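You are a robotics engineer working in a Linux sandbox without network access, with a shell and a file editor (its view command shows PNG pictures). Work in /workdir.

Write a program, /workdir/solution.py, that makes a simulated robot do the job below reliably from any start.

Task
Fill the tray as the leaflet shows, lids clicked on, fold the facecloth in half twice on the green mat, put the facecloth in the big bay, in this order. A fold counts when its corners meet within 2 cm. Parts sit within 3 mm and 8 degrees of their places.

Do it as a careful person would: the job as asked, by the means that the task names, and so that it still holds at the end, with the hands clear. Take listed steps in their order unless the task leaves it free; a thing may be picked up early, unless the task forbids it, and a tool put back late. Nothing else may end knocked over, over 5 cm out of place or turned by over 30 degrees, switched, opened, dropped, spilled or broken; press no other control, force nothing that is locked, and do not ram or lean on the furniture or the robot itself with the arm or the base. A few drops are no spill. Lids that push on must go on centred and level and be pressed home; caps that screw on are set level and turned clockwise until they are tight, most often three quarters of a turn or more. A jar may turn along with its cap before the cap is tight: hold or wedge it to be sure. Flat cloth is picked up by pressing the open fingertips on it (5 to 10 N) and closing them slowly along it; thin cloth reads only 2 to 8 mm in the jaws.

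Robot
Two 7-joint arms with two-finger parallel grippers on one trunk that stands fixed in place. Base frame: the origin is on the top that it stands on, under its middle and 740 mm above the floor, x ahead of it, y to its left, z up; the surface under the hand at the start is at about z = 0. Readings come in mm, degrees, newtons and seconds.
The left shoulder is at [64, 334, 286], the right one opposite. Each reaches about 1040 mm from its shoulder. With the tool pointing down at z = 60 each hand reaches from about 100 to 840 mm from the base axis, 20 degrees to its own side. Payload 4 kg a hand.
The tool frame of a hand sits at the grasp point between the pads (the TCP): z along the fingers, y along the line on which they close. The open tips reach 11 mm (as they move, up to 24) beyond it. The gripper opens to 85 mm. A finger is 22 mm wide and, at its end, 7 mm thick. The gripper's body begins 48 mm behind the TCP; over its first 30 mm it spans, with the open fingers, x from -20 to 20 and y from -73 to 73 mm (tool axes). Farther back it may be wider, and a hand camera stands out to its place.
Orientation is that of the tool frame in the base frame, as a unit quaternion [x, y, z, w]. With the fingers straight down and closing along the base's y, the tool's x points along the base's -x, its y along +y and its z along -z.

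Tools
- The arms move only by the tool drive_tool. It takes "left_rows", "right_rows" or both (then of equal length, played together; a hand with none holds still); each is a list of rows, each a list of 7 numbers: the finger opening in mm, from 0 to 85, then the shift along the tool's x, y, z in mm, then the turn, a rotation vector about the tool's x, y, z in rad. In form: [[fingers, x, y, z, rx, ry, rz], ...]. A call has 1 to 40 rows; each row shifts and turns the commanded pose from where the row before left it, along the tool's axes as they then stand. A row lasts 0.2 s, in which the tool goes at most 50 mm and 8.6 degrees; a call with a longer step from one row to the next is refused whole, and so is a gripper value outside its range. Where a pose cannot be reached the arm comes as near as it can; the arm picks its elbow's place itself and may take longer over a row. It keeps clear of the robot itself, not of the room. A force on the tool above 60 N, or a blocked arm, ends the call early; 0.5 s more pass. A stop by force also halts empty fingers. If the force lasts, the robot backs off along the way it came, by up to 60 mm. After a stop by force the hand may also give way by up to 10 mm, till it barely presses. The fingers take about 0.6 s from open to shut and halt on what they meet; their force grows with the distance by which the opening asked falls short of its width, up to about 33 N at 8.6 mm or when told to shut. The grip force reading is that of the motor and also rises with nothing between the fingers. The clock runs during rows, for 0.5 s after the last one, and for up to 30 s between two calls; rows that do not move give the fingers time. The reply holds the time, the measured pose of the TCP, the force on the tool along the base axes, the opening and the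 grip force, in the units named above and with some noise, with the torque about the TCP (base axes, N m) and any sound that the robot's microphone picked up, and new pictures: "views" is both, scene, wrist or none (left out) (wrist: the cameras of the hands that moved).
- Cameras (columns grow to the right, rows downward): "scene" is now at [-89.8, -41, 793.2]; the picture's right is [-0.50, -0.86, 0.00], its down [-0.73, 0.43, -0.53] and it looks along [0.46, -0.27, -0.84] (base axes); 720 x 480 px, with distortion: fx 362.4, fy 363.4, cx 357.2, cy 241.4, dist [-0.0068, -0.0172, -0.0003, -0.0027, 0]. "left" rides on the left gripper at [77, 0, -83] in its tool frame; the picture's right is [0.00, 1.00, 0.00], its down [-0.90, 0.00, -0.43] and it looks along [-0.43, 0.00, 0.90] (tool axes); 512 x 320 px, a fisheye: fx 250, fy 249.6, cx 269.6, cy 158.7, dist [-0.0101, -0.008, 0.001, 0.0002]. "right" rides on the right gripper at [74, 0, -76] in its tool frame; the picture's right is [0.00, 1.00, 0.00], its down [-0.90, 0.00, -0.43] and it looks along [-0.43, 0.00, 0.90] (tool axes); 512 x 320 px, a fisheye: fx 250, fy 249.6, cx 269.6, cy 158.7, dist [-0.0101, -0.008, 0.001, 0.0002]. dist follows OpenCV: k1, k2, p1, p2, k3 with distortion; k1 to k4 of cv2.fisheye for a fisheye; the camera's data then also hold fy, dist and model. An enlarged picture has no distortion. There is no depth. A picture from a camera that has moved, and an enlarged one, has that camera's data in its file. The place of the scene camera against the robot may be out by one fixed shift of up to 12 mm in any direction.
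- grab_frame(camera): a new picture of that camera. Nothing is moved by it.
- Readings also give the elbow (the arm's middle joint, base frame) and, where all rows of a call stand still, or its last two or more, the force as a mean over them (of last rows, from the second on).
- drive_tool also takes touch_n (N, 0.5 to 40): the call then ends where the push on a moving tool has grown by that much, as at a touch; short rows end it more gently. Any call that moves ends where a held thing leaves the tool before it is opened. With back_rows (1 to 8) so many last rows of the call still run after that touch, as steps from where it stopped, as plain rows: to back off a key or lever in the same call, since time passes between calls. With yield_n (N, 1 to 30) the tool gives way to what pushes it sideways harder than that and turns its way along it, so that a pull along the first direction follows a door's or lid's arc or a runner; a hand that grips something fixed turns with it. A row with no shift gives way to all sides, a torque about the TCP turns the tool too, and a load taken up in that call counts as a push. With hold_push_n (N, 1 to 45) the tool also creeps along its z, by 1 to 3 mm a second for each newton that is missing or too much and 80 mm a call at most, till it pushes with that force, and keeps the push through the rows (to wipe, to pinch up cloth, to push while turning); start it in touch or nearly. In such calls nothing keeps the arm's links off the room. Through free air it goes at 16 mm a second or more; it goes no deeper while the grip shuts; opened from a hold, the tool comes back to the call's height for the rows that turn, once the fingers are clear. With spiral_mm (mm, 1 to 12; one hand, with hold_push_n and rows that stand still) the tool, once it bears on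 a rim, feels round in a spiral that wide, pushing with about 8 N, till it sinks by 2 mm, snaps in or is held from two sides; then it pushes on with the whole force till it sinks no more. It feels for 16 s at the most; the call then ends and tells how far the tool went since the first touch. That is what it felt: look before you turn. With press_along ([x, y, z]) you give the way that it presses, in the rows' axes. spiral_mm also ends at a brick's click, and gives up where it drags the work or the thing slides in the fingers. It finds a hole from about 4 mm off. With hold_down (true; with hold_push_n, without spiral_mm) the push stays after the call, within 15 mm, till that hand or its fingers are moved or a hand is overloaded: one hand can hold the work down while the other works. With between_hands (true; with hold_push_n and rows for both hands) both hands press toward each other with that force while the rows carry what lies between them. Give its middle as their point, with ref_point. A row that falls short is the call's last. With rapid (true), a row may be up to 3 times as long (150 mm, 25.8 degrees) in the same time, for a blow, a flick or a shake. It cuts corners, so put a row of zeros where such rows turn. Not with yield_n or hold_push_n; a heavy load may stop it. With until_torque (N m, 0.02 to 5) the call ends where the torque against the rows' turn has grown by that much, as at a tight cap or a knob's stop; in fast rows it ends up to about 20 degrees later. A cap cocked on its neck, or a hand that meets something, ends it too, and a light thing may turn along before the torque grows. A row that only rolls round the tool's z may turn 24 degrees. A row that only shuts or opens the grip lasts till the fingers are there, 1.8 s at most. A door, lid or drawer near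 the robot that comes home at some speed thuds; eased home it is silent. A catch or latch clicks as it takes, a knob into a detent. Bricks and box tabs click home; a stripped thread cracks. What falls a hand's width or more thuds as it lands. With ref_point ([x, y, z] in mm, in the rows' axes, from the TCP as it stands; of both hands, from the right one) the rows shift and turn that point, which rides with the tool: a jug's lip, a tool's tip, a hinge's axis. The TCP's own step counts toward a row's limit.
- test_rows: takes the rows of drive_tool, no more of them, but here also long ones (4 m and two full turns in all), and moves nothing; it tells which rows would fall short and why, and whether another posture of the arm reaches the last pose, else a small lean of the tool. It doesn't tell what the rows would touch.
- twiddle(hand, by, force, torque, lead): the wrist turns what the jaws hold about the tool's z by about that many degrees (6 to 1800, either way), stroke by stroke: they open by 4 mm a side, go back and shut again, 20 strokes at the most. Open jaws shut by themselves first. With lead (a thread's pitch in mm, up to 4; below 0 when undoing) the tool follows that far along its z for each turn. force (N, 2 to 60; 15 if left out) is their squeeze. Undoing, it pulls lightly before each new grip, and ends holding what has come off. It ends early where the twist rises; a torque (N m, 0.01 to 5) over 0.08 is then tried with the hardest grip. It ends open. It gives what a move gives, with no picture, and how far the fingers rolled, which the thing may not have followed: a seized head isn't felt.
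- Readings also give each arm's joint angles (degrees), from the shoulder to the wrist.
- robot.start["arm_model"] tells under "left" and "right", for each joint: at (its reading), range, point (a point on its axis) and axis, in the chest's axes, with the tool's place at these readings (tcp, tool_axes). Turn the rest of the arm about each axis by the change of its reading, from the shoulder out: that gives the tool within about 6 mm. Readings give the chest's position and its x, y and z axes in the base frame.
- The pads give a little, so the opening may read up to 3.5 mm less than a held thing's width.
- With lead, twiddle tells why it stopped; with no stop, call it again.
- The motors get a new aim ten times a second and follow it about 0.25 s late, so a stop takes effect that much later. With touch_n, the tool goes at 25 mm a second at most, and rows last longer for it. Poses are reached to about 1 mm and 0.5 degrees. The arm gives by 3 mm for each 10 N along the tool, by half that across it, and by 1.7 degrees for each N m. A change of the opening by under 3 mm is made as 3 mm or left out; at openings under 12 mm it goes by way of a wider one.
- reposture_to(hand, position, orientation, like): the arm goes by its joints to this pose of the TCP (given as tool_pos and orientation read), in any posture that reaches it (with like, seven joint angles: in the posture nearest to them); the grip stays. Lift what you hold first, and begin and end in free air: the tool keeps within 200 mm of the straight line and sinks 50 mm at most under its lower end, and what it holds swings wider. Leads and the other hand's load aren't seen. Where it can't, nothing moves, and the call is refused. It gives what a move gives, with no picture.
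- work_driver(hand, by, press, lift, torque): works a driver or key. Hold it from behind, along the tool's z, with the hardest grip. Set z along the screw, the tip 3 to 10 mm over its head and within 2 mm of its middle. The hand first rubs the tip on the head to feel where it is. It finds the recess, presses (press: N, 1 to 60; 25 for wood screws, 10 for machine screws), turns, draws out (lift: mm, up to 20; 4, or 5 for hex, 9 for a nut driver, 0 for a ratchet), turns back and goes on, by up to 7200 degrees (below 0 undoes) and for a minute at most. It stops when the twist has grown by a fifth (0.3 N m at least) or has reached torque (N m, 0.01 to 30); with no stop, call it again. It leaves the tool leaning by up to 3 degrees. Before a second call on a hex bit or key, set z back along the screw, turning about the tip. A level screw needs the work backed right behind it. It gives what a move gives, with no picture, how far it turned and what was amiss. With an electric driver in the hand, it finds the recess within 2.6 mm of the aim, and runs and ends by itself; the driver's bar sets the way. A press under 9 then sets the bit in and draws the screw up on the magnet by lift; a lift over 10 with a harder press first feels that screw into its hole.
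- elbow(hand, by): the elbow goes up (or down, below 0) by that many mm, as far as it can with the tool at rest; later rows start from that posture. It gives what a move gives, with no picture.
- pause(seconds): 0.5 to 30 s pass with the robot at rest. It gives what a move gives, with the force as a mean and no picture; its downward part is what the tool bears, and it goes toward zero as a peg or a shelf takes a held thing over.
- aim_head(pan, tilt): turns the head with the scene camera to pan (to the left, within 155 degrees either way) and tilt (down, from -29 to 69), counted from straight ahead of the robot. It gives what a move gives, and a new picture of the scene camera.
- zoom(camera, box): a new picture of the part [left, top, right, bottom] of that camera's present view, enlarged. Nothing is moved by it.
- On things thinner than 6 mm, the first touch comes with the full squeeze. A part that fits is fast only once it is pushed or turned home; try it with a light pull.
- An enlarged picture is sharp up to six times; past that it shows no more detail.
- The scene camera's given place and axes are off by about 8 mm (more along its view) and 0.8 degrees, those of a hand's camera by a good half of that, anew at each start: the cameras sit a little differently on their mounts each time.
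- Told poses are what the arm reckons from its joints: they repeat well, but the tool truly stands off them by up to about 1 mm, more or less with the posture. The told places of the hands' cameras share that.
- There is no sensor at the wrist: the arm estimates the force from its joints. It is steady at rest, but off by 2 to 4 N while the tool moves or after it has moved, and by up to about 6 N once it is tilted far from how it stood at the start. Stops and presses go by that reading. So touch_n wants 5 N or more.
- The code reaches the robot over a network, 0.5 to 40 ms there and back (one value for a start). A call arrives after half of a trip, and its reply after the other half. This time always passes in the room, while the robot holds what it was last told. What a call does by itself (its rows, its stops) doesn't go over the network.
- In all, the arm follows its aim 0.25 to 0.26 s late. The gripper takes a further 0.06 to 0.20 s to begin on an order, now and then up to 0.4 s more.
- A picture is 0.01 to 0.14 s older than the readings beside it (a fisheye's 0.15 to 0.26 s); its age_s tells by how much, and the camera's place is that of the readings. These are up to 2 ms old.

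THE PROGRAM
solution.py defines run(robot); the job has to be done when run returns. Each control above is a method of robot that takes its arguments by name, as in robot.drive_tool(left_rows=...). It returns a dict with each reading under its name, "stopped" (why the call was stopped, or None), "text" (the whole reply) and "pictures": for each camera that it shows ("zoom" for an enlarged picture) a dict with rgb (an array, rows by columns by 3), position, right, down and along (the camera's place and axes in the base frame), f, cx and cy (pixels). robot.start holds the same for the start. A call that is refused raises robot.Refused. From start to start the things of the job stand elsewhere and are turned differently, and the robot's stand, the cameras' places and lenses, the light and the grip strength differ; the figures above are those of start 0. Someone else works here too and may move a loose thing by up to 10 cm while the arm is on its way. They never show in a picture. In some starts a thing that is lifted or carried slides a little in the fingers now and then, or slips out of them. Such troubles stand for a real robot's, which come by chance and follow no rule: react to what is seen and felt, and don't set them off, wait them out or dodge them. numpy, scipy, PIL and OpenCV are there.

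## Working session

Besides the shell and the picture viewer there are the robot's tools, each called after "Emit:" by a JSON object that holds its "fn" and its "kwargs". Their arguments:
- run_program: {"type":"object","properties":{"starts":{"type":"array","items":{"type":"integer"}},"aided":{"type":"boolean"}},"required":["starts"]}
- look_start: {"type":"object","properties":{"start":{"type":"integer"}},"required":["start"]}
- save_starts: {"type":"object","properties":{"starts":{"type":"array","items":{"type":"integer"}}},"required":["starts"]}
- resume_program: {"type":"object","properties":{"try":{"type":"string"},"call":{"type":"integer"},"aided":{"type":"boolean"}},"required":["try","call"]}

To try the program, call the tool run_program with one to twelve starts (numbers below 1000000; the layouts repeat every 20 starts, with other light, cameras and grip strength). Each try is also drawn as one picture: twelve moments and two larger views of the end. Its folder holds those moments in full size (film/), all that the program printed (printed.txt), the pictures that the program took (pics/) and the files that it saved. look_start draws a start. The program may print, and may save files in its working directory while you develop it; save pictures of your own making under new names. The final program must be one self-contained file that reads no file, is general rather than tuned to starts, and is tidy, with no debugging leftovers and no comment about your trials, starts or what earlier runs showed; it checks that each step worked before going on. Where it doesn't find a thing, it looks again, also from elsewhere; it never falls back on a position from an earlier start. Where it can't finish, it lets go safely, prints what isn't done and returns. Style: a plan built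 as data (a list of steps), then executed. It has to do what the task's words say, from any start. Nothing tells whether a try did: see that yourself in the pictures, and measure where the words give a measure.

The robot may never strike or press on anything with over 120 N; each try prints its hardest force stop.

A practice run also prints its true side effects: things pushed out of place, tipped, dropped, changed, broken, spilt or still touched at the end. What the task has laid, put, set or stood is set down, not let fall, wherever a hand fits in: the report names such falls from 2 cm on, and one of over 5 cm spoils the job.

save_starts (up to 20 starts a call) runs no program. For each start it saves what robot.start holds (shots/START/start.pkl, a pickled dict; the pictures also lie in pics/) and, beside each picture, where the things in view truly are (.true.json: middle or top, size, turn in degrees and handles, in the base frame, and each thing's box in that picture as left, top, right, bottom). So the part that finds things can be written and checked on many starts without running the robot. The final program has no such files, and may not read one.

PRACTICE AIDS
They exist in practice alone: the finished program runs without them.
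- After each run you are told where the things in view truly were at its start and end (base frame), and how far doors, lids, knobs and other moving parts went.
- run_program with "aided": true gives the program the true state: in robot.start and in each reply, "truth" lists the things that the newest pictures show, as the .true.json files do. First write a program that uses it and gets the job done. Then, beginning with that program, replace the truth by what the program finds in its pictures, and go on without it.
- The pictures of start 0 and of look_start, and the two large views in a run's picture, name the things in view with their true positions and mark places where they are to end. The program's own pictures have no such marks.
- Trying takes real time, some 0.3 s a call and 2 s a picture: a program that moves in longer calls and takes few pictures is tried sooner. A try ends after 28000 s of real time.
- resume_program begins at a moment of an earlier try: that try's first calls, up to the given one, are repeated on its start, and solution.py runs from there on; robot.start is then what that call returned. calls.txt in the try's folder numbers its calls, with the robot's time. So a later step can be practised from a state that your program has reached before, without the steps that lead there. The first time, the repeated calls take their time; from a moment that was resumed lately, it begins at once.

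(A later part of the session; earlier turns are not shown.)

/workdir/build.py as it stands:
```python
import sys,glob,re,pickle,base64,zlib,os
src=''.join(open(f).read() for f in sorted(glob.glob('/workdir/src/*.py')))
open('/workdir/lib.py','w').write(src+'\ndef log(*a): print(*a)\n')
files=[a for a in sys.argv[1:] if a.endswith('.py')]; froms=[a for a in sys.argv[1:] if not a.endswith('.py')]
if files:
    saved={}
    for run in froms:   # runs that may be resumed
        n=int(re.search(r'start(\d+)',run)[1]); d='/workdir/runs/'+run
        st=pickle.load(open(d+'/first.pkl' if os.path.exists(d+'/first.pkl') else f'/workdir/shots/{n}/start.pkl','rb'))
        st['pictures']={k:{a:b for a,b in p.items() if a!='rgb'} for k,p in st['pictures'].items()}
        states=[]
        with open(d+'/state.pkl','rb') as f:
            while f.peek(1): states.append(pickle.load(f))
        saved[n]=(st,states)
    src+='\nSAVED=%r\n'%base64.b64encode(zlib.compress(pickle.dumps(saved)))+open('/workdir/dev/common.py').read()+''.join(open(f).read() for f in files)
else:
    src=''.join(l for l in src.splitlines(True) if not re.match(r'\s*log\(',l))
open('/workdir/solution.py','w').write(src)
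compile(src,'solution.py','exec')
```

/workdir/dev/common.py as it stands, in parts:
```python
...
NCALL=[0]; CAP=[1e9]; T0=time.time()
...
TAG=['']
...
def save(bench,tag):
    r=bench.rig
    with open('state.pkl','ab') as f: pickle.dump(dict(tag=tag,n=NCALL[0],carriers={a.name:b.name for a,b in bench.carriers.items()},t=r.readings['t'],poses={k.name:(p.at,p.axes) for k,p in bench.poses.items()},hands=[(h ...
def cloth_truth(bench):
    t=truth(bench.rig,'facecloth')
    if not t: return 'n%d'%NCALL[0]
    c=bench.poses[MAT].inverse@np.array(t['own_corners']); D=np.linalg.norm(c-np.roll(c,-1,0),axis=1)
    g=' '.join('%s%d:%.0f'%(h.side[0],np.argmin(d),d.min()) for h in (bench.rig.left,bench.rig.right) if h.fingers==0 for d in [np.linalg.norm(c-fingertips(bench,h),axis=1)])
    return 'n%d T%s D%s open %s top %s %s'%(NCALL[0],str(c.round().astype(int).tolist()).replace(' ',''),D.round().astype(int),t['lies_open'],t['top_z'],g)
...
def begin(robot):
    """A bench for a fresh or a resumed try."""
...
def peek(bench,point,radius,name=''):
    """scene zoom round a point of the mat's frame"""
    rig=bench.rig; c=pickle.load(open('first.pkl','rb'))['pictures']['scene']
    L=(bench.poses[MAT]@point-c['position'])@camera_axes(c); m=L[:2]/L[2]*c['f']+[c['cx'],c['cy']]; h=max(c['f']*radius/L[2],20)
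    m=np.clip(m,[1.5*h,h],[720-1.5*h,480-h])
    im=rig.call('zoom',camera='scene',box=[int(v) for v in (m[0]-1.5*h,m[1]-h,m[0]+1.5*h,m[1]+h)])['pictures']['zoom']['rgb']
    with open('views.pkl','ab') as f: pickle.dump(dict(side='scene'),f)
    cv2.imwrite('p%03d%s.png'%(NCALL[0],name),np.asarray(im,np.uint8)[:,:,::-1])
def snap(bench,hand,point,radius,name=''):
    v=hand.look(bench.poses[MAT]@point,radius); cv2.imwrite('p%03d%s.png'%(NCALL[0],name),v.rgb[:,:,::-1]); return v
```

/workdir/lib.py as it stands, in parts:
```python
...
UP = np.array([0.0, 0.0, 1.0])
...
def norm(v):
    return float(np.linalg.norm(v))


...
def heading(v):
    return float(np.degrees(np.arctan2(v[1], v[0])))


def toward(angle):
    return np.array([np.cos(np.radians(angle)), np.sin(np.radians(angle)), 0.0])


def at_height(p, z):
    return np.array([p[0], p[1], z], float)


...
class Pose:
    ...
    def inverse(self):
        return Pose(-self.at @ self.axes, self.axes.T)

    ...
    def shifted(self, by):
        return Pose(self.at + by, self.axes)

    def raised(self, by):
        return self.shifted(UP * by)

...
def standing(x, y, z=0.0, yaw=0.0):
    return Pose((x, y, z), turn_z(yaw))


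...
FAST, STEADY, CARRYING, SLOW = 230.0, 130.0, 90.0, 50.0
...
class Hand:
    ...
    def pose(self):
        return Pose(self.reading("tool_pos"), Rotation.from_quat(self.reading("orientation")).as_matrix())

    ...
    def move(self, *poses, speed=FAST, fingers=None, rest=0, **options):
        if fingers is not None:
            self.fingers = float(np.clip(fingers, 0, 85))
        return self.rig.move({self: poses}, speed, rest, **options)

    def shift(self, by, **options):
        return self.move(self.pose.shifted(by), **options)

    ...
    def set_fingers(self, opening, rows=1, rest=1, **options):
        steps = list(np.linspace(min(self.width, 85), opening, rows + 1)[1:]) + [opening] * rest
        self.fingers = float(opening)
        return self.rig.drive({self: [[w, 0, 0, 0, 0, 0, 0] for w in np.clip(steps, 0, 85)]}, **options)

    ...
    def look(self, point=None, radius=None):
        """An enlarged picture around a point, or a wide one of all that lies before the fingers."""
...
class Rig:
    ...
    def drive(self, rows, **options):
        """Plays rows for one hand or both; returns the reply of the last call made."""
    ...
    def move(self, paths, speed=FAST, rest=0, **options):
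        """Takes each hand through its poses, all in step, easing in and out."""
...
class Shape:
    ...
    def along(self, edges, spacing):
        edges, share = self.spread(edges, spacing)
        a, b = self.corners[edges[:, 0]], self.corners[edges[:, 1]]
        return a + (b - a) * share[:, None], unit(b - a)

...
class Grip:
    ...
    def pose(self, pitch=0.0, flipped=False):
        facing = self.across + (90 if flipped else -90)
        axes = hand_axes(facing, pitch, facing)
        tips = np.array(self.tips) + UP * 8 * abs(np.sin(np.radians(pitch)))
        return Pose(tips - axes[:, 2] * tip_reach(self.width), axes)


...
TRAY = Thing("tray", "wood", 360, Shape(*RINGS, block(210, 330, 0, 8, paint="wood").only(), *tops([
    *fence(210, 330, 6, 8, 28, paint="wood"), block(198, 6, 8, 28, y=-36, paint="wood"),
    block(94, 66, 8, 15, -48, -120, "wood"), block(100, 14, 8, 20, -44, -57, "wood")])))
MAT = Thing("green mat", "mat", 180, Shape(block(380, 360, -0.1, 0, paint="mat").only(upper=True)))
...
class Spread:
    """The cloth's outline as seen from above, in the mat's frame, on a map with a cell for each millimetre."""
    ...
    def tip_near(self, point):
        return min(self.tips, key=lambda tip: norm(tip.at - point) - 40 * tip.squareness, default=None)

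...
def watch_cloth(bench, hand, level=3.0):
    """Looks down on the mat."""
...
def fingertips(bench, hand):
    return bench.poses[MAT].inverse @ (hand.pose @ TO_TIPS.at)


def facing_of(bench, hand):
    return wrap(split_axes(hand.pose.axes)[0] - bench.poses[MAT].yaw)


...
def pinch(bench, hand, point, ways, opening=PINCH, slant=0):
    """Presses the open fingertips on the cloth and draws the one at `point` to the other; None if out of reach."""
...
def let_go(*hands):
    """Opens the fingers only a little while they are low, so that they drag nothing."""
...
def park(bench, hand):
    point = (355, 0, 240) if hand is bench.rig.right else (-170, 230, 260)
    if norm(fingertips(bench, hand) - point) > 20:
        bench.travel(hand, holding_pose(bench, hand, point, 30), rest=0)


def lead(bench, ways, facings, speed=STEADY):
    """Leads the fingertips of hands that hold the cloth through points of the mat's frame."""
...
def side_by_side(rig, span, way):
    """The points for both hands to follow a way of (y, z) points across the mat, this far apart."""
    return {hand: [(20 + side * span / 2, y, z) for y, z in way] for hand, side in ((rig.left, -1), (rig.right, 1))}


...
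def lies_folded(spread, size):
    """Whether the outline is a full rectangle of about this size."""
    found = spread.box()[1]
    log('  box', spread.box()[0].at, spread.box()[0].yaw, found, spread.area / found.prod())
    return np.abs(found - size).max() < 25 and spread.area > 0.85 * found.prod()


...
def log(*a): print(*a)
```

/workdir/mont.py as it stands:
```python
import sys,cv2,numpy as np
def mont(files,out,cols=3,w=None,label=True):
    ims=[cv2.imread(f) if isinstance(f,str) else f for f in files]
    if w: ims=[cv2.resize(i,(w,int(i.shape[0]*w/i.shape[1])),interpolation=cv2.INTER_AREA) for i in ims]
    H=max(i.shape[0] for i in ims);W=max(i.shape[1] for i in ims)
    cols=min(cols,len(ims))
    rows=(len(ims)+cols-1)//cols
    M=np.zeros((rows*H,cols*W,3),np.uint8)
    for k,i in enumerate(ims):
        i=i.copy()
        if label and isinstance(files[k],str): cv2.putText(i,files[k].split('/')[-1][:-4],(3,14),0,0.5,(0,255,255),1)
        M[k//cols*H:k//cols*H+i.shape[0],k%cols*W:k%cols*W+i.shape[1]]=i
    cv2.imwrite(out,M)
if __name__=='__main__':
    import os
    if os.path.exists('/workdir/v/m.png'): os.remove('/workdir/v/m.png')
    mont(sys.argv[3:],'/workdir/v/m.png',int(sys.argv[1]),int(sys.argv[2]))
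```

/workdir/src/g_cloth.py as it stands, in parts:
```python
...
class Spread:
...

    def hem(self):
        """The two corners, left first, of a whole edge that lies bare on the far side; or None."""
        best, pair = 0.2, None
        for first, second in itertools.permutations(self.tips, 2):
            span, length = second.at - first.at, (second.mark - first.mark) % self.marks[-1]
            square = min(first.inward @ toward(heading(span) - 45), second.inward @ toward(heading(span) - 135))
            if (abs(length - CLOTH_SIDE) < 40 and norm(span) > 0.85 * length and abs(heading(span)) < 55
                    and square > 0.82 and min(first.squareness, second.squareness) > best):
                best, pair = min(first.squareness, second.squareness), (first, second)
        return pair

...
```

```bash
cd /workdir
cat > dev/e11.py <<'E'
def take_hem(bench):
    rig=bench.rig; hands=L,R=rig.left,rig.right
    corners=Spread(bench,[L.look()]).hem(); log('corners',[c.at for c in corners],cloth_truth(bench))
    for hand, corner, side in zip(hands, corners, (-1, 1)):
        way = heading(corner.inward) + side * 45
        pinch(bench, hand, corner.at + toward(way) * 14 + toward(way - side * 90) * 16, [way, way - side * 20],44)
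    global span; span=norm(fingertips(bench,L)-fingertips(bench,R))+2; log('span',span)
    ways=side_by_side(rig,span,[(150,310),(200,300),(200,262)])
    lead(bench,{h:[at_height(fingertips(bench,h),150),*w] for h,w in ways.items()},(0,0),170)
span=297-34
def fold1(bench,way):
    rig=bench.rig; hands=L,R=rig.left,rig.right
    for k in range(3):
        take_hem(bench)
        lead(bench,side_by_side(rig,span,[(100,205),(-10,115)]),(0,0),180)
        ends=[]
        for hand,side in zip(hands,(-1,1)):
            expected=np.array([20+side*150,155,0])
            spread=Spread(bench,[hand.look(bench.poses[MAT]@(expected-[side*25,25,0]),120)])
            ends.append(spread.tip_near(expected))
        hem=standing(*(ends[0].at+ends[1].at)/2,heading(ends[1].at-ends[0].at)); log('hem',hem.at,hem.yaw,NCALL)
        if hem.at[1]>150: break
        lead(bench,side_by_side(rig,span,[(-45,85),(-60,50)]),(0,0),130); let_go(*hands); park(bench,R); watch_cloth(bench,L); save(bench,'hem')
    lead(bench,{hand:hem@[(side*span/2,y,z) for y,z in way] for hand,side in zip(hands,(-1,1))},[hem.yaw]*2,CARRYING)
    peek(bench,fingertips(bench,L)-UP*25,60,'over')
    for h in hands: h.fingers=50.
    rig.drive({h:[[50]+[0]*6]*3 for h in hands})
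    rig.move({h:[h.pose.raised(70)] for h in hands},STEADY); log('free',cloth_truth(bench))
    peek(bench,(20,80,20),110,'free')
    park(bench,R); spread=watch_cloth(bench,L,6); lies_folded(spread,(300,150)); snap(bench,L,(20,80,0),190); save(bench,'fold1')
    return spread
def fold2(bench,spread):
    rig=bench.rig; hands=L,R=rig.left,rig.right
    box,size=spread.box(); park(bench,L)
    ends=[spread.tip_near(box@[s*size[0]/2,size[1]/2,0]).at for s in (-1,1)]
    hem=standing(*ends[0],heading(ends[1]-ends[0])); n=norm(ends[1]-ends[0]); log('strip',ends)
    pinch(bench,R,hem@[n-16,-60,0],[hem.yaw+180],52); f=facing_of(bench,R); snap(bench,R,fingertips(bench,R),110)
    lead(bench,{R:hem@[(n-80,-60,50),(n-110,-60,85),(150,-60,105)]},[f],CARRYING); snap(bench,R,hem@[90,-30,20],130); peek(bench,hem@[100,-60,50],100,'apex')
    lead(bench,{R:hem@[(105,-60,100),(58,-60,70)]},[f],CARRYING); snap(bench,R,hem@[60,-30,20],110); peek(bench,hem@[80,-60,50],90,'over')
    R.set_fingers(58,rest=2); R.shift(UP*70,speed=STEADY); log('free',cloth_truth(bench)); peek(bench,hem@[80,-60,20],80,'free')
    park(bench,R); spread=watch_cloth(bench,L,10); lies_folded(spread,(150,150)); snap(bench,L,hem@(75,-75,0),120); save(bench,'fold2')
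    return spread
def stow(bench,spread):
    rig=bench.rig; hands=L,R=rig.left,rig.right
    box,size=spread.box(); park(bench,L)
    pinch(bench,R,box@[size[0]/2+8,0,0],[box.yaw+180],46,12); f=facing_of(bench,R); snap(bench,R,fingertips(bench,R),110)
    bay=bench.poses[MAT].inverse@bench.poses[TRAY]@standing(0,63,8)
    lead(bench,{R:[box@(60,0,35),bay@(-170,0,50),bay@(-60,0,50)]},[90],CARRYING); snap(bench,R,bay@[-110,30,20],120)
    lead(bench,{R:bay@[(40,0,42),(58,0,16)]},[90],CARRYING); snap(bench,R,bay.at,120)
    R.set_fingers(40,rows=4); R.shift(UP*150); log('free',cloth_truth(bench)); snap(bench,R,bay.at,130)
def run(robot):
    bench=begin(robot); rig=bench.rig; hands=L,R=rig.left,rig.right
    TAG[0]='first_fold'
    try:
        stow(bench,fold2(bench,fold1(bench,[(-110,95),(-52,62)])))
    except Exception: log(traceback.format_exc()[-400:])
    log('END',NCALL,bench.rig.readings['t'],time.time()-T0)
E
python3 build.py dev/e11.py 017_start2
```

```text
(no output)
```

Emit:
{"fn": "resume_program", "kwargs": {"try": "017_start2", "call": 73, "aided": true}}

```text
start 2: the program ran to its end; ended at 334 s after 68 calls; force stops 0; side effects: none; picture: runs/025_start2/film.png
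truly, at the start (base frame, mm): soap case middle [435.0, -702.0, 10.0], turned -146.0 degrees; soap bar middle [595.0, -874.0, 12.0], turned -51.0 degrees; pocket comb middle [631.0, -599.0, 25.0], turned 48.0 degrees; toothbrush middle [572.0, -666.0, 68.0], turned -42.0 degrees; toothpaste tube middle [609.0, -502.0, 45.0], turned -21.0 degrees; balm stick middle [707.0, -724.0, 26.0], turned 53.0 degrees; soap case lid middle [552.0, -564.0, 11.0], turned -145.0 degrees; toothbrush cap middle [698.0, -651.0, 32.0], turned 70.0 degrees; balm cap middle [490.0, -610.0, 11.0], turned 170.0 degrees; facecloth middle [112.0, -214.0, 21.0], its own corners [[109.0, -142.0, 18.0], [152.0, -211.0, 2.0], [170.0, -147.0, 3.0], [-18.0, -282.0, 5.0]], 24% lying open; green mat top [173.0, -251.0, 0.0], turned -45.0 degrees; big bay top [444.0, -440.0, 8.0], turned -45.0 degrees; tray middle [400.0, -484.0, 17.0], turned -45.0 degrees; wash set leaflet middle [668.0, -296.0, 133.0], turned -46.0 degrees; brush holder middle [613.0, -619.0, 15.0], turned -42.0 degrees
truly, at the end (base frame, mm): soap case middle [435.0, -702.0, 10.0], turned -146.0 degrees; soap bar middle [595.0, -874.0, 12.0], turned -51.0 degrees; pocket comb middle [631.0, -599.0, 25.0], turned 48.0 degrees; toothbrush middle [572.0, -666.0, 68.0], turned -42.0 degrees; toothpaste tube middle [609.0, -502.0, 45.0], turned -21.0 degrees; balm stick middle [707.0, -724.0, 26.0], turned 53.0 degrees; soap case lid middle [552.0, -564.0, 11.0], turned -145.0 degrees; toothbrush cap middle [698.0, -651.0, 32.0], turned 70.0 degrees; balm cap middle [490.0, -610.0, 11.0], turned 170.0 degrees; facecloth middle [448.0, -436.0, 22.0], its own corners [[462.0, -368.0, 16.0], [434.0, -318.0, 12.0], [453.0,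 -332.0, 28.0], [465.0, -357.0, 11.0]], 28% lying open; green mat top [173.0, -251.0, 0.0], turned -45.0 degrees; big bay top [444.0, -440.0, 8.0], turned -45.0 degrees; tray middle [400.0, -484.0, 17.0], turned -45.0 degrees; brush holder middle [613.0, -619.0, 15.0], turned -42.0 degrees; wash set leaflet middle [668.0, -296.0, 133.0], turned -46.0 degrees
```

```bash
cd /workdir && cut -c1-200 runs/025_start2/log.txt; python3 mont.py 5 400 runs/025_start2/p0*.png
```

```text
RESUMED find_mat 75.4 198.9 /workdir/runs/025_start2
corners [array([-144.9, 120.3, 0.]), array([159.5, 122.7, 0.])] n1 T[[-108,-50,9],[110,-140,14],[150,92,3],[-138,89,3]] D[236 236 288 142] open 0.7 top 53.0 
  touch 3.5 3.2
  pinch left [-127.4 108.2] way -84 face 7 lean 0 z 6.2 w 10.3 n4 T[[-112,-46,9],[111,-140,14],[148,94,3],[-129,68,13]] D[242 237 279 115] open 0.66 top 53.0 l3:11
  touch 4.12 3.7
  pinch right [142.1 110.6] way -96 face -6 lean 12 z 6.0 w 6.8 n7 T[[-112,-46,9],[124,-136,11],[141,70,10],[-128,68,14]] D[252 207 269 115] open 0.62 top 49.0 l3:10 r2:5
span 261.15
  led (9.7, 1) (6.8, 2) n8 T[[-130,193,50],[163,175,48],[153,199,264],[-119,200,267]] D[293 218 272 217] open 0.13 top 273.0 l3:10 r2:5
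  led (9.7, 1) (6.8, 1) n9 T[[-133,105,3],[166,112,3],[154,-11,119],[-120,-10,120]] D[299 169 274 164] open 0.47 top 129.0 l3:9 r2:5
hem [16.3 109. 0.] 1.64 [11]
  led (9.7, 1) (6.8, 1) n12 T[[-133,105,3],[167,111,3],[154,-59,54],[-118,-58,54]] D[300 178 272 172] open 0.64 top 66.0 l3:9 r2:4
  see area 0.68 (-135,-91|0.4) (-132,108|0.9) (169,112|0.9) (179,-96|0.6) n18 T[[-133,105,3],[167,111,3],[166,-68,9],[-128,-71,15]] D[300 179 294 177] open 0.69 top 32.0 
corners [array([-131.9, 106.4, 0.]), array([168.4, 113.1, 0.])] n19 T[[-133,105,3],[167,111,3],[166,-68,9],[-128,-71,15]] D[300 179 294 177] open 0.69 top 32.0 
  touch 1.8 2.5
  pinch left [-115.3 93.2] way -87 face 3 lean 0 z 3.6 w 4.4 n22 T[[-131,65,1],[161,112,3],[166,-67,9],[-129,-68,15]] D[296 179 296 134] open 0.63 top 32.0 l0:23
  touch 2.53 5.2
  pinch right [152.1 99.4] way -91 face -1 lean 8 z 4.2 w 4.0 n25 T[[-130,65,2],[161,71,1],[167,-63,9],[-129,-68,15]] D[291 135 296 134] open 0.58 top 32.0 l0:23 r1:16
span 266.1
  led (4.0, 0) (4.0, 1) n26 T[[-130,205,246],[163,207,246],[165,188,10],[-130,190,12]] D[293 237 295 235] open 0.1 top 274.0 l0:24 r1:19
  led (4.0, 1) (4.0, 1) n27 T[[-130,-7,98],[163,-4,100],[165,175,4],[-132,173,3]] D[293 202 297 203] open 0.67 top 129.0 l0:24 r1:20
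hem [16.7 176.3 0.] 1.21 [29]
  led (4.0, 0) (4.0, 1) n30 T[[-133,126,47],[162,134,47],[165,175,4],[-132,173,3]] D[295 59 297 64] open 0.47 top 75.0 l0:24 r1:19
free n33 T[[-127,163,8],[166,163,8],[165,175,3],[-132,173,3]] D[293 13 297 12] open 0.5 top 37.0 
  see area 0.47 (-134,37|0.9) (-133,174|0.5) (164,180|0.3) (180,147|0.0) (174,36|0.9) n37 T[[-127,163,8],[166,163,8],[165,175,3],[-132,173,3]] D[293 13 297 12] open 0.5 top 37.0 
  box [22. 106.5 0.] 0.0 [316. 143.] 0.94
strip [array([-132.8, 174. , 0.]), array([164.2, 179.8, 0.])]
  touch 4.73 4.5
  pinch right [149.3 119.5] way 181 face 91 lean 8 z 8.6 w 8.8 n42 T[[-118,165,8],[147,165,10],[139,158,3],[-122,176,3]] D[265 13 261 12] open 0.41 top 40.0 r2:53
  led (8.8, 2) n44 T[[-118,165,9],[55,166,86],[40,155,74],[-122,176,3]] D[190 22 178 13] open 0.27 top 123.0 r2:54
  led (8.8, 1) n47 T[[-118,165,9],[-37,166,53],[-44,153,46],[-122,176,3]] D[92 16 92 13] open 0.2 top 88.0 r2:54
free n51 T[[-119,164,8],[-86,165,68],[-71,161,54],[-122,176,3]] D[69 20 73 13] open 0.21 top 68.0 
  see area 0.21 (-125,24|0.5) (-131,183|0.6) (2,176|0.9) (-7,37|0.6) n55 T[[-119,164,8],[-86,165,68],[-71,161,54],[-122,176,3]] D[69 20 73 13] open 0.21 top 68.0 
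  box [-64.5 103.5 0.] 0.0 [133. 155.] 0.9
  touch 5.66 3.1
  pinch right [10. 103.5] way 180 face 91 lean 14 z 10.2 w 9.9 n60 T[[-117,167,8],[-89,166,70],[-76,158,60],[-118,178,3]] D[68 18 74 12] open 0.18 top 70.0 r2:84
  led (9.2, 3) n62 T[[182,116,10],[125,133,7],[141,129,22],[180,127,3]] D[59 22 44 13] open 0.24 top 88.0 r0:111
  led (9.2, 0) n64 T[[287,121,17],[232,135,17],[254,135,35],[281,130,11]] D[57 29 36 13] open 0.25 top 62.0 r0:114
free n67 T[[286,120,16],[231,136,12],[254,139,28],[281,130,11]] D[57 29 33 12] open 0.28 top 61.0 
END [68] 334.3 618.72
```

View /workdir/v/m.png

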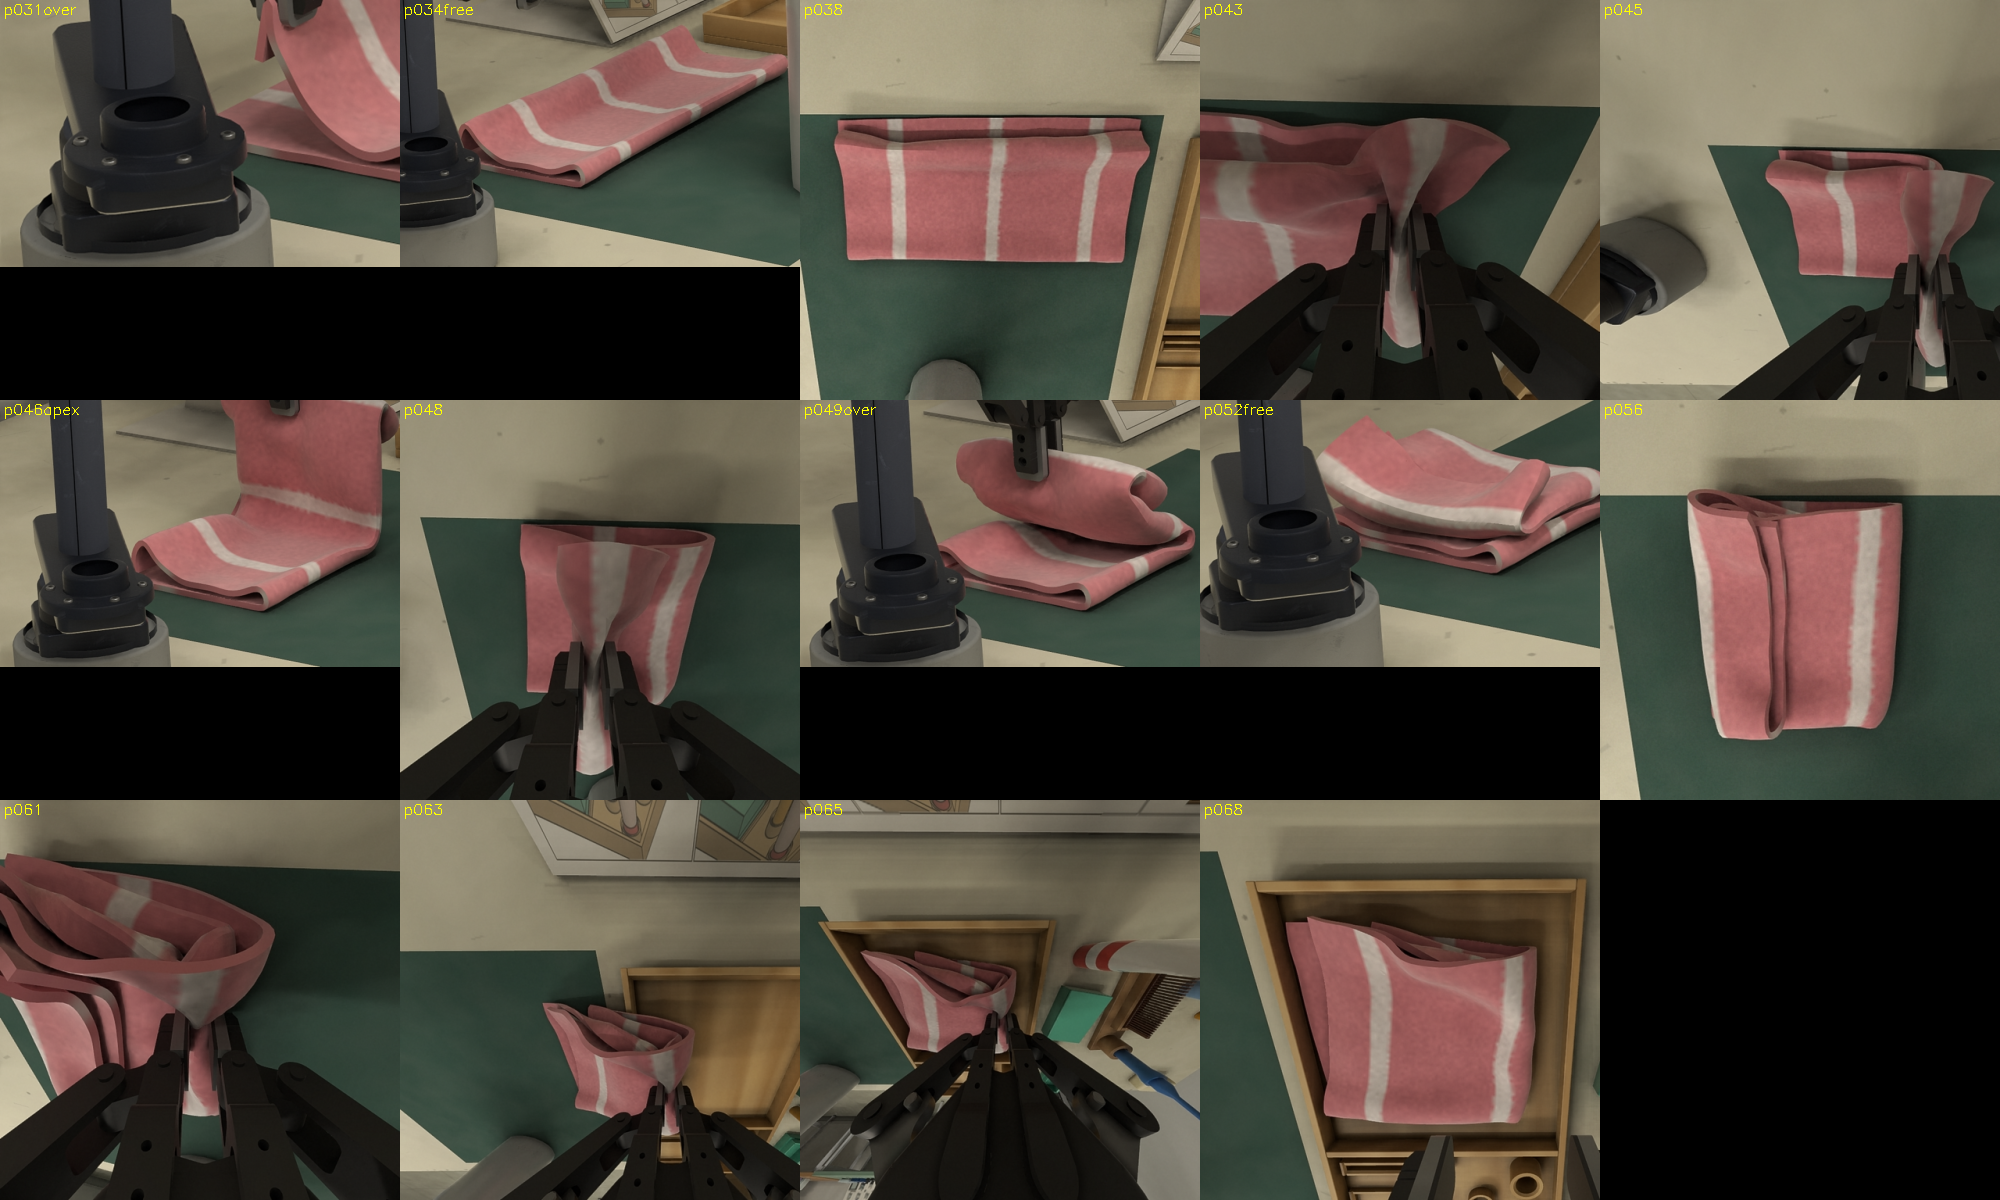

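```bash
cd /workdir
python3 - <<'E'
import re
s=open('src/g_cloth.py').read()
s=s.replace('''    def hem(self):
        """The two corners, left first, of a whole edge that lies bare on the far side; or None."""''','''    def hem(self, side=1):
        """The two corners, left first, of a whole edge that lies bare on the far (1) or near (-1) side; or None."""''')
s=s.replace("abs(heading(span)) < 55","abs(heading(span * side)) < 55").replace("second.squareness), (first, second)\n","second.squareness), (first, second)[::side]\n")
open('src/g_cloth.py','w').write(s)
E
cat > dev/e12.py <<'E'
def take_hem(bench,s):
    rig=bench.rig; hands=L,R=rig.left,rig.right
    corners=Spread(bench,[L.look()]).hem(s); log('corners',[c.at for c in corners],cloth_truth(bench))
    for hand, corner, side in zip(hands, corners, (-s, s)):
        way = heading(corner.inward) + side * 45
        pinch(bench, hand, corner.at + toward(way) * (14 if s>0 else 11) + toward(way - side * 90) * 16, [way, way - side * 20],44)
    global span; span=norm(fingertips(bench,L)-fingertips(bench,R))+2; log('span',span)
    ways=side_by_side(rig,span,[(95-55*s,310),(95-105*s,300),(95-105*s,264)])
    lead(bench,{h:[at_height(fingertips(bench,h),150),*w] for h,w in ways.items()},(0,0),170)
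def fold1(bench,way):
    rig=bench.rig; hands=L,R=rig.left,rig.right
    for k in range(2):
        take_hem(bench,1)
        lead(bench,side_by_side(rig,span,[(80,210),(170,135),(170,80)]),(0,0),180); let_go(*hands); park(bench,R); watch_cloth(bench,L); snap(bench,L,(20,80,0),190); save(bench,'near')
        take_hem(bench,-1)
        lead(bench,side_by_side(rig,span,[(100,205),(-10,115)]),(0,0),180)
        ends=[]
        for hand,side in zip(hands,(-1,1)):
            expected=np.array([20+side*150,155,0])
            spread=Spread(bench,[hand.look(bench.poses[MAT]@(expected-[side*25,25,0]),120)])
            ends.append(spread.tip_near(expected))
        hem=standing(*(ends[0].at+ends[1].at)/2,heading(ends[1].at-ends[0].at)); log('hem',hem.at,hem.yaw,NCALL)
        if hem.at[1]>150: break
        lead(bench,side_by_side(rig,span,[(-45,85),(-60,50)]),(0,0),130); let_go(*hands); park(bench,R); watch_cloth(bench,L); save(bench,'hem')
    lead(bench,{hand:hem@[(side*span/2,y,z) for y,z in way] for hand,side in zip(hands,(-1,1))},[hem.yaw]*2,CARRYING)
    peek(bench,fingertips(bench,L),70,'over')
    for h in hands: h.fingers=60.
    rig.drive({h:[[60]+[0]*6]*3 for h in hands}); log('open',cloth_truth(bench)); peek(bench,fingertips(bench,L),70,'open')
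    rig.move({h:[h.pose.shifted(toward(bench.poses[MAT].yaw+90)*60+UP*k) for k in (3,60)] for h in hands},CARRYING); log('free',cloth_truth(bench))
    peek(bench,(20,80,20),110,'free')
    park(bench,R); spread=watch_cloth(bench,L,6); lies_folded(spread,(300,150)); snap(bench,L,(20,80,0),190); save(bench,'fold1')
    return spread
def fold2(bench,spread):
    rig=bench.rig; hands=L,R=rig.left,rig.right
    box,size=spread.box(); park(bench,L)
    ends=[spread.tip_near(box@[s*size[0]/2,size[1]/2,0]).at for s in (-1,1)]
    hem=standing(*ends[0],heading(ends[1]-ends[0])); n=norm(ends[1]-ends[0]); log('strip',ends)
    pinch(bench,R,hem@[n-11,-60,0],[hem.yaw+180],50); f=facing_of(bench,R); snap(bench,R,fingertips(bench,R),110)
    lead(bench,{R:hem@[(n-80,-60,50),(n-110,-60,80),(150,-60,92)]},[f],CARRYING); snap(bench,R,hem@[90,-30,20],130)
    lead(bench,{R:hem@[(105,-60,70),(70,-60,32)]},[f],CARRYING); snap(bench,R,hem@[70,-30,20],110); peek(bench,hem@[80,-60,30],90,'over')
    R.set_fingers(66,rest=2); log('open',cloth_truth(bench)); snap(bench,R,hem@[70,-30,20],110)
    R.move(*[R.pose.shifted(toward(bench.poses[MAT].yaw+180)*75+UP*k) for k in (3,60)],speed=CARRYING); log('free',cloth_truth(bench)); peek(bench,hem@[80,-60,20],80,'free')
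    park(bench,R); spread=watch_cloth(bench,L,10); lies_folded(spread,(150,150)); snap(bench,L,hem@(75,-75,0),120); save(bench,'fold2')
    return spread
def stow(bench,spread):
    rig=bench.rig; hands=L,R=rig.left,rig.right
    box,size=spread.box(); park(bench,L)
    pinch(bench,R,box@[size[0]/2+8,0,0],[box.yaw+180],46,12); f=facing_of(bench,R); snap(bench,R,fingertips(bench,R),110)
    bay=bench.poses[MAT].inverse@bench.poses[TRAY]@standing(0,63,8)
    lead(bench,{R:[box@(60,0,35),bay@(-170,0,50),bay@(-60,0,50)]},[90],CARRYING)
    lead(bench,{R:bay@[(40,0,42),(58,0,16)]},[90],CARRYING); snap(bench,R,bay.at,120)
    R.set_fingers(40,rows=4); R.shift(UP*150); log('free',cloth_truth(bench)); snap(bench,R,bay.at,130)
def run(robot):
    bench=begin(robot); rig=bench.rig; hands=L,R=rig.left,rig.right
    TAG[0]='first_fold'
    try:
        stow(bench,fold2(bench,fold1(bench,[(-130,98),(-82,60),(-48,18)])))
    except Exception: log(traceback.format_exc()[-400:])
    log('END',NCALL,bench.rig.readings['t'],time.time()-T0)
E
python3 build.py dev/e12.py 017_start2
```

```text
(no output)
```

Emit:
{"fn": "resume_program", "kwargs": {"try": "017_start2", "call": 73, "aided": true}}

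```text
start 2: the program ran to its end; ended at 324 s after 66 calls; force stops 1, the hardest at 71 N; side effects: none; picture: runs/026_start2/film.png
truly, at the start (base frame, mm): soap case middle [435.0, -702.0, 10.0], turned -146.0 degrees; soap bar middle [595.0, -874.0, 12.0], turned -51.0 degrees; pocket comb middle [631.0, -599.0, 25.0], turned 48.0 degrees; toothbrush middle [572.0, -666.0, 68.0], turned -42.0 degrees; toothpaste tube middle [609.0, -502.0, 45.0], turned -21.0 degrees; balm stick middle [707.0, -724.0, 26.0], turned 53.0 degrees; soap case lid middle [552.0, -564.0, 11.0], turned -145.0 degrees; toothbrush cap middle [698.0, -651.0, 32.0], turned 70.0 degrees; balm cap middle [490.0, -610.0, 11.0], turned 170.0 degrees; facecloth middle [112.0, -214.0, 21.0], its own corners [[109.0, -142.0, 18.0], [152.0, -211.0, 2.0], [170.0, -147.0, 3.0], [-18.0, -282.0, 5.0]], 24% lying open; green mat top [173.0, -251.0, 0.0], turned -45.0 degrees; big bay top [444.0, -440.0, 8.0], turned -45.0 degrees; tray middle [400.0, -484.0, 17.0], turned -45.0 degrees; wash set leaflet middle [668.0, -296.0, 133.0], turned -46.0 degrees; brush holder middle [613.0, -619.0, 15.0], turned -42.0 degrees
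truly, at the end (base frame, mm): soap case middle [435.0, -702.0, 10.0], turned -146.0 degrees; soap bar middle [595.0, -874.0, 12.0], turned -51.0 degrees; pocket comb middle [631.0, -599.0, 25.0], turned 48.0 degrees; toothbrush middle [572.0, -666.0, 68.0], turned -42.0 degrees; toothpaste tube middle [609.0, -502.0, 45.0], turned -21.0 degrees; balm stick middle [707.0, -724.0, 26.0], turned 53.0 degrees; soap case lid middle [552.0, -564.0, 11.0], turned -145.0 degrees; toothbrush cap middle [698.0, -651.0, 32.0], turned 70.0 degrees; balm cap middle [490.0, -610.0, 11.0], turned 170.0 degrees; facecloth middle [448.0, -437.0, 23.0], its own corners [[417.0, -372.0, 22.0], [408.0, -373.0, 26.0], [472.0, -354.0, 17.0], [459.0, -336.0, 11.0]], 25% lying open; green mat top [173.0, -251.0, 0.0], turned -45.0 degrees; big bay top [444.0, -440.0, 8.0], turned -45.0 degrees; tray middle [400.0, -484.0, 17.0], turned -45.0 degrees; brush holder middle [613.0, -619.0, 15.0], turned -42.0 degrees; wash set leaflet middle [668.0, -296.0, 133.0], turned -46.0 degrees
```

```bash
cd /workdir && cut -c1-200 runs/026_start2/log.txt | tail -n +6; python3 mont.py 5 400 runs/026_start2/p0*.png
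```

```text
  pinch right [142.1 110.6] way -96 face -6 lean 12 z 6.0 w 6.8 n7 T[[-112,-46,9],[124,-136,11],[141,70,10],[-128,68,14]] D[252 207 269 115] open 0.62 top 49.0 l3:10 r2:5
span 261.15
  led (9.7, 2) (6.8, 1) n8 T[[-131,-37,56],[163,-43,52],[153,-11,267],[-120,-10,267]] D[294 218 273 213] open 0.16 top 276.0 l3:9 r2:5
  led (9.7, 2) (6.8, 0) n9 T[[-131,70,4],[168,61,3],[153,171,85],[-116,172,87]] D[299 138 269 132] open 0.47 top 94.0 l3:9 r2:5
  see area 0.49 (-131,72|1.0) (-129,207|0.9) (158,213|0.0) (177,202|0.2) (187,164|0.0) (169,63|1.0) n15 T[[-131,70,4],[168,61,3],[175,165,14],[-120,164,17]] D[299 105 295 96] open 0.51 top 34.0 
corners [array([-130.3, 71.5, 0.]), array([169.3, 63.2, 0.])] n17 T[[-131,70,4],[168,61,3],[175,165,14],[-120,164,17]] D[299 105 295 96] open 0.51 top 34.0 
  touch 1.8 3.6
  pinch left [-114.1 82.2] way 89 face -1 lean 0 z 3.6 w 6.8 n20 T[[-129,108,1],[163,60,3],[173,164,14],[-120,165,17]] D[295 105 293 60] open 0.46 top 35.0 l0:23
  touch 2.73 2.9
  pinch right [153.5 74.5] way 89 face -1 lean 8 z 4.6 w 4.4 n23 T[[-129,108,2],[163,99,1],[173,161,14],[-120,165,17]] D[292 64 293 60] open 0.41 top 35.0 l0:23 r1:19
span 267.47
  led (5.9, 1) (4.4, 2) n24 T[[-131,193,248],[166,194,247],[168,200,12],[-127,196,12]] D[297 235 295 236] open 0.12 top 276.0 l0:24 r1:20
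  led (5.9, 0) (4.4, 0) n25 T[[-129,-18,99],[165,-17,100],[167,188,4],[-129,186,3]] D[293 226 297 226] open 0.73 top 130.0 l0:24 r1:20
hem [19.3 190.1 0.] 1.27 [27]
  led (5.9, 1) (4.4, 0) n28 T[[-129,123,12],[165,132,13],[167,189,4],[-129,187,3]] D[294 57 296 64] open 0.49 top 30.0 l0:23 r1:18
open n30 T[[-129,117,17],[165,121,16],[168,187,4],[-129,186,3]] D[294 67 298 71] open 0.5 top 25.0 
free n32 T[[-129,124,18],[165,131,21],[168,187,4],[-129,186,3]] D[295 59 298 64] open 0.5 top 23.0 
  see area 0.49 (-130,41|0.9) (-126,188|0.8) (166,191|0.7) (176,50|0.9) n36 T[[-129,124,18],[165,131,21],[168,187,4],[-129,186,3]] D[295 59 298 64] open 0.5 top 23.0 
  box [21.7 117.7 0.] 1.15 [306.2 149.7] 0.95
strip [array([-126.3, 187.8, 0.]), array([166.5, 191.4, 0.])]
  touch 7.46 4.5
  pinch right [156.2 131.2] way 181 face 91 lean 4 z 10.2 w 12.3 n41 T[[-123,131,20],[127,132,8],[149,182,3],[-124,188,3]] D[251 55 273 60] open 0.45 top 28.0 r1:17
  led (12.1, 2) n43 T[[-122,133,25],[37,130,79],[32,186,61],[-124,188,3]] D[168 60 166 59] open 0.29 top 109.0 r1:18
  led (12.1, 1) n45 T[[-122,141,31],[-38,130,31],[-30,186,29],[-125,188,3]] D[86 56 99 54] open 0.25 top 51.0 r1:18
open n48 T[[-100,145,29],[-11,130,38],[-4,188,33],[-99,196,3]] D[91 59 100 57] open 0.25 top 51.0 
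  # 50 right hand out of reach, approached as far as the arm can : row 4 (row 4: the arm would meet the other arm; short by 13.0 mm and 0.0 degrees)
free n50 T[[-101,144,26],[-42,130,41],[-4,184,30],[-99,196,3]] D[63 67 99 57] open 0.25 top 55.0 
  STOP 52 stopped in row 11 (left hand): the force on the tool passed its limit at 71 N (the readings are from after the stop) (hand on the other arm); the commanded pose is now the measured one
  # 52 right hand out of reach, approached as far as the arm can : row 10 (row 10: the arm would meet the other arm; short by 21.0 mm and 0.0 degrees)
  # 53 left hand out of reach, approached as far as the arm can : row 8 (row 8: joint 6 at its end (1 is at the shoulder); short by 32.0 mm and 0.0 degrees)
  see area 0.25 (-112,49|0.7) (-97,198|0.8) (55,185|0.7) (37,40|0.9) n54 T[[-103,143,14],[-111,131,14],[-86,192,9],[-99,196,3]] D[14 66 15 54] open 0.26 top 41.0 
  box [-29.6 118.5 0.] -3.64 [158.2 152.4] 0.93
  # 56 left hand out of reach, approached as far as the arm can : row 3 (row 3: joint 6 at its end (1 is at the shoulder); short by 20.0 mm and 0.0 degrees)
  touch 5.17 4.6
  pinch right [57.3 113.] way 176 face 87 lean 13 z 10.7 w 9.2 n59 T[[-103,144,14],[-110,134,16],[-77,193,9],[-98,197,3]] D[12 68 22 54] open 0.24 top 49.0 r2:120
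  led (8.4, 2) n61 T[[155,85,14],[148,74,13],[182,131,15],[159,138,3]] D[12 66 27 55] open 0.22 top 89.0 r2:117
  led (8.4, 1) n62 T[[259,85,25],[252,79,29],[284,135,21],[262,141,11]] D[10 65 25 57] open 0.24 top 61.0 r2:125
free n65 T[[257,85,22],[252,78,26],[283,137,17],[262,141,11]] D[10 67 23 56] open 0.25 top 56.0 
END [66] 323.6 643.0
```

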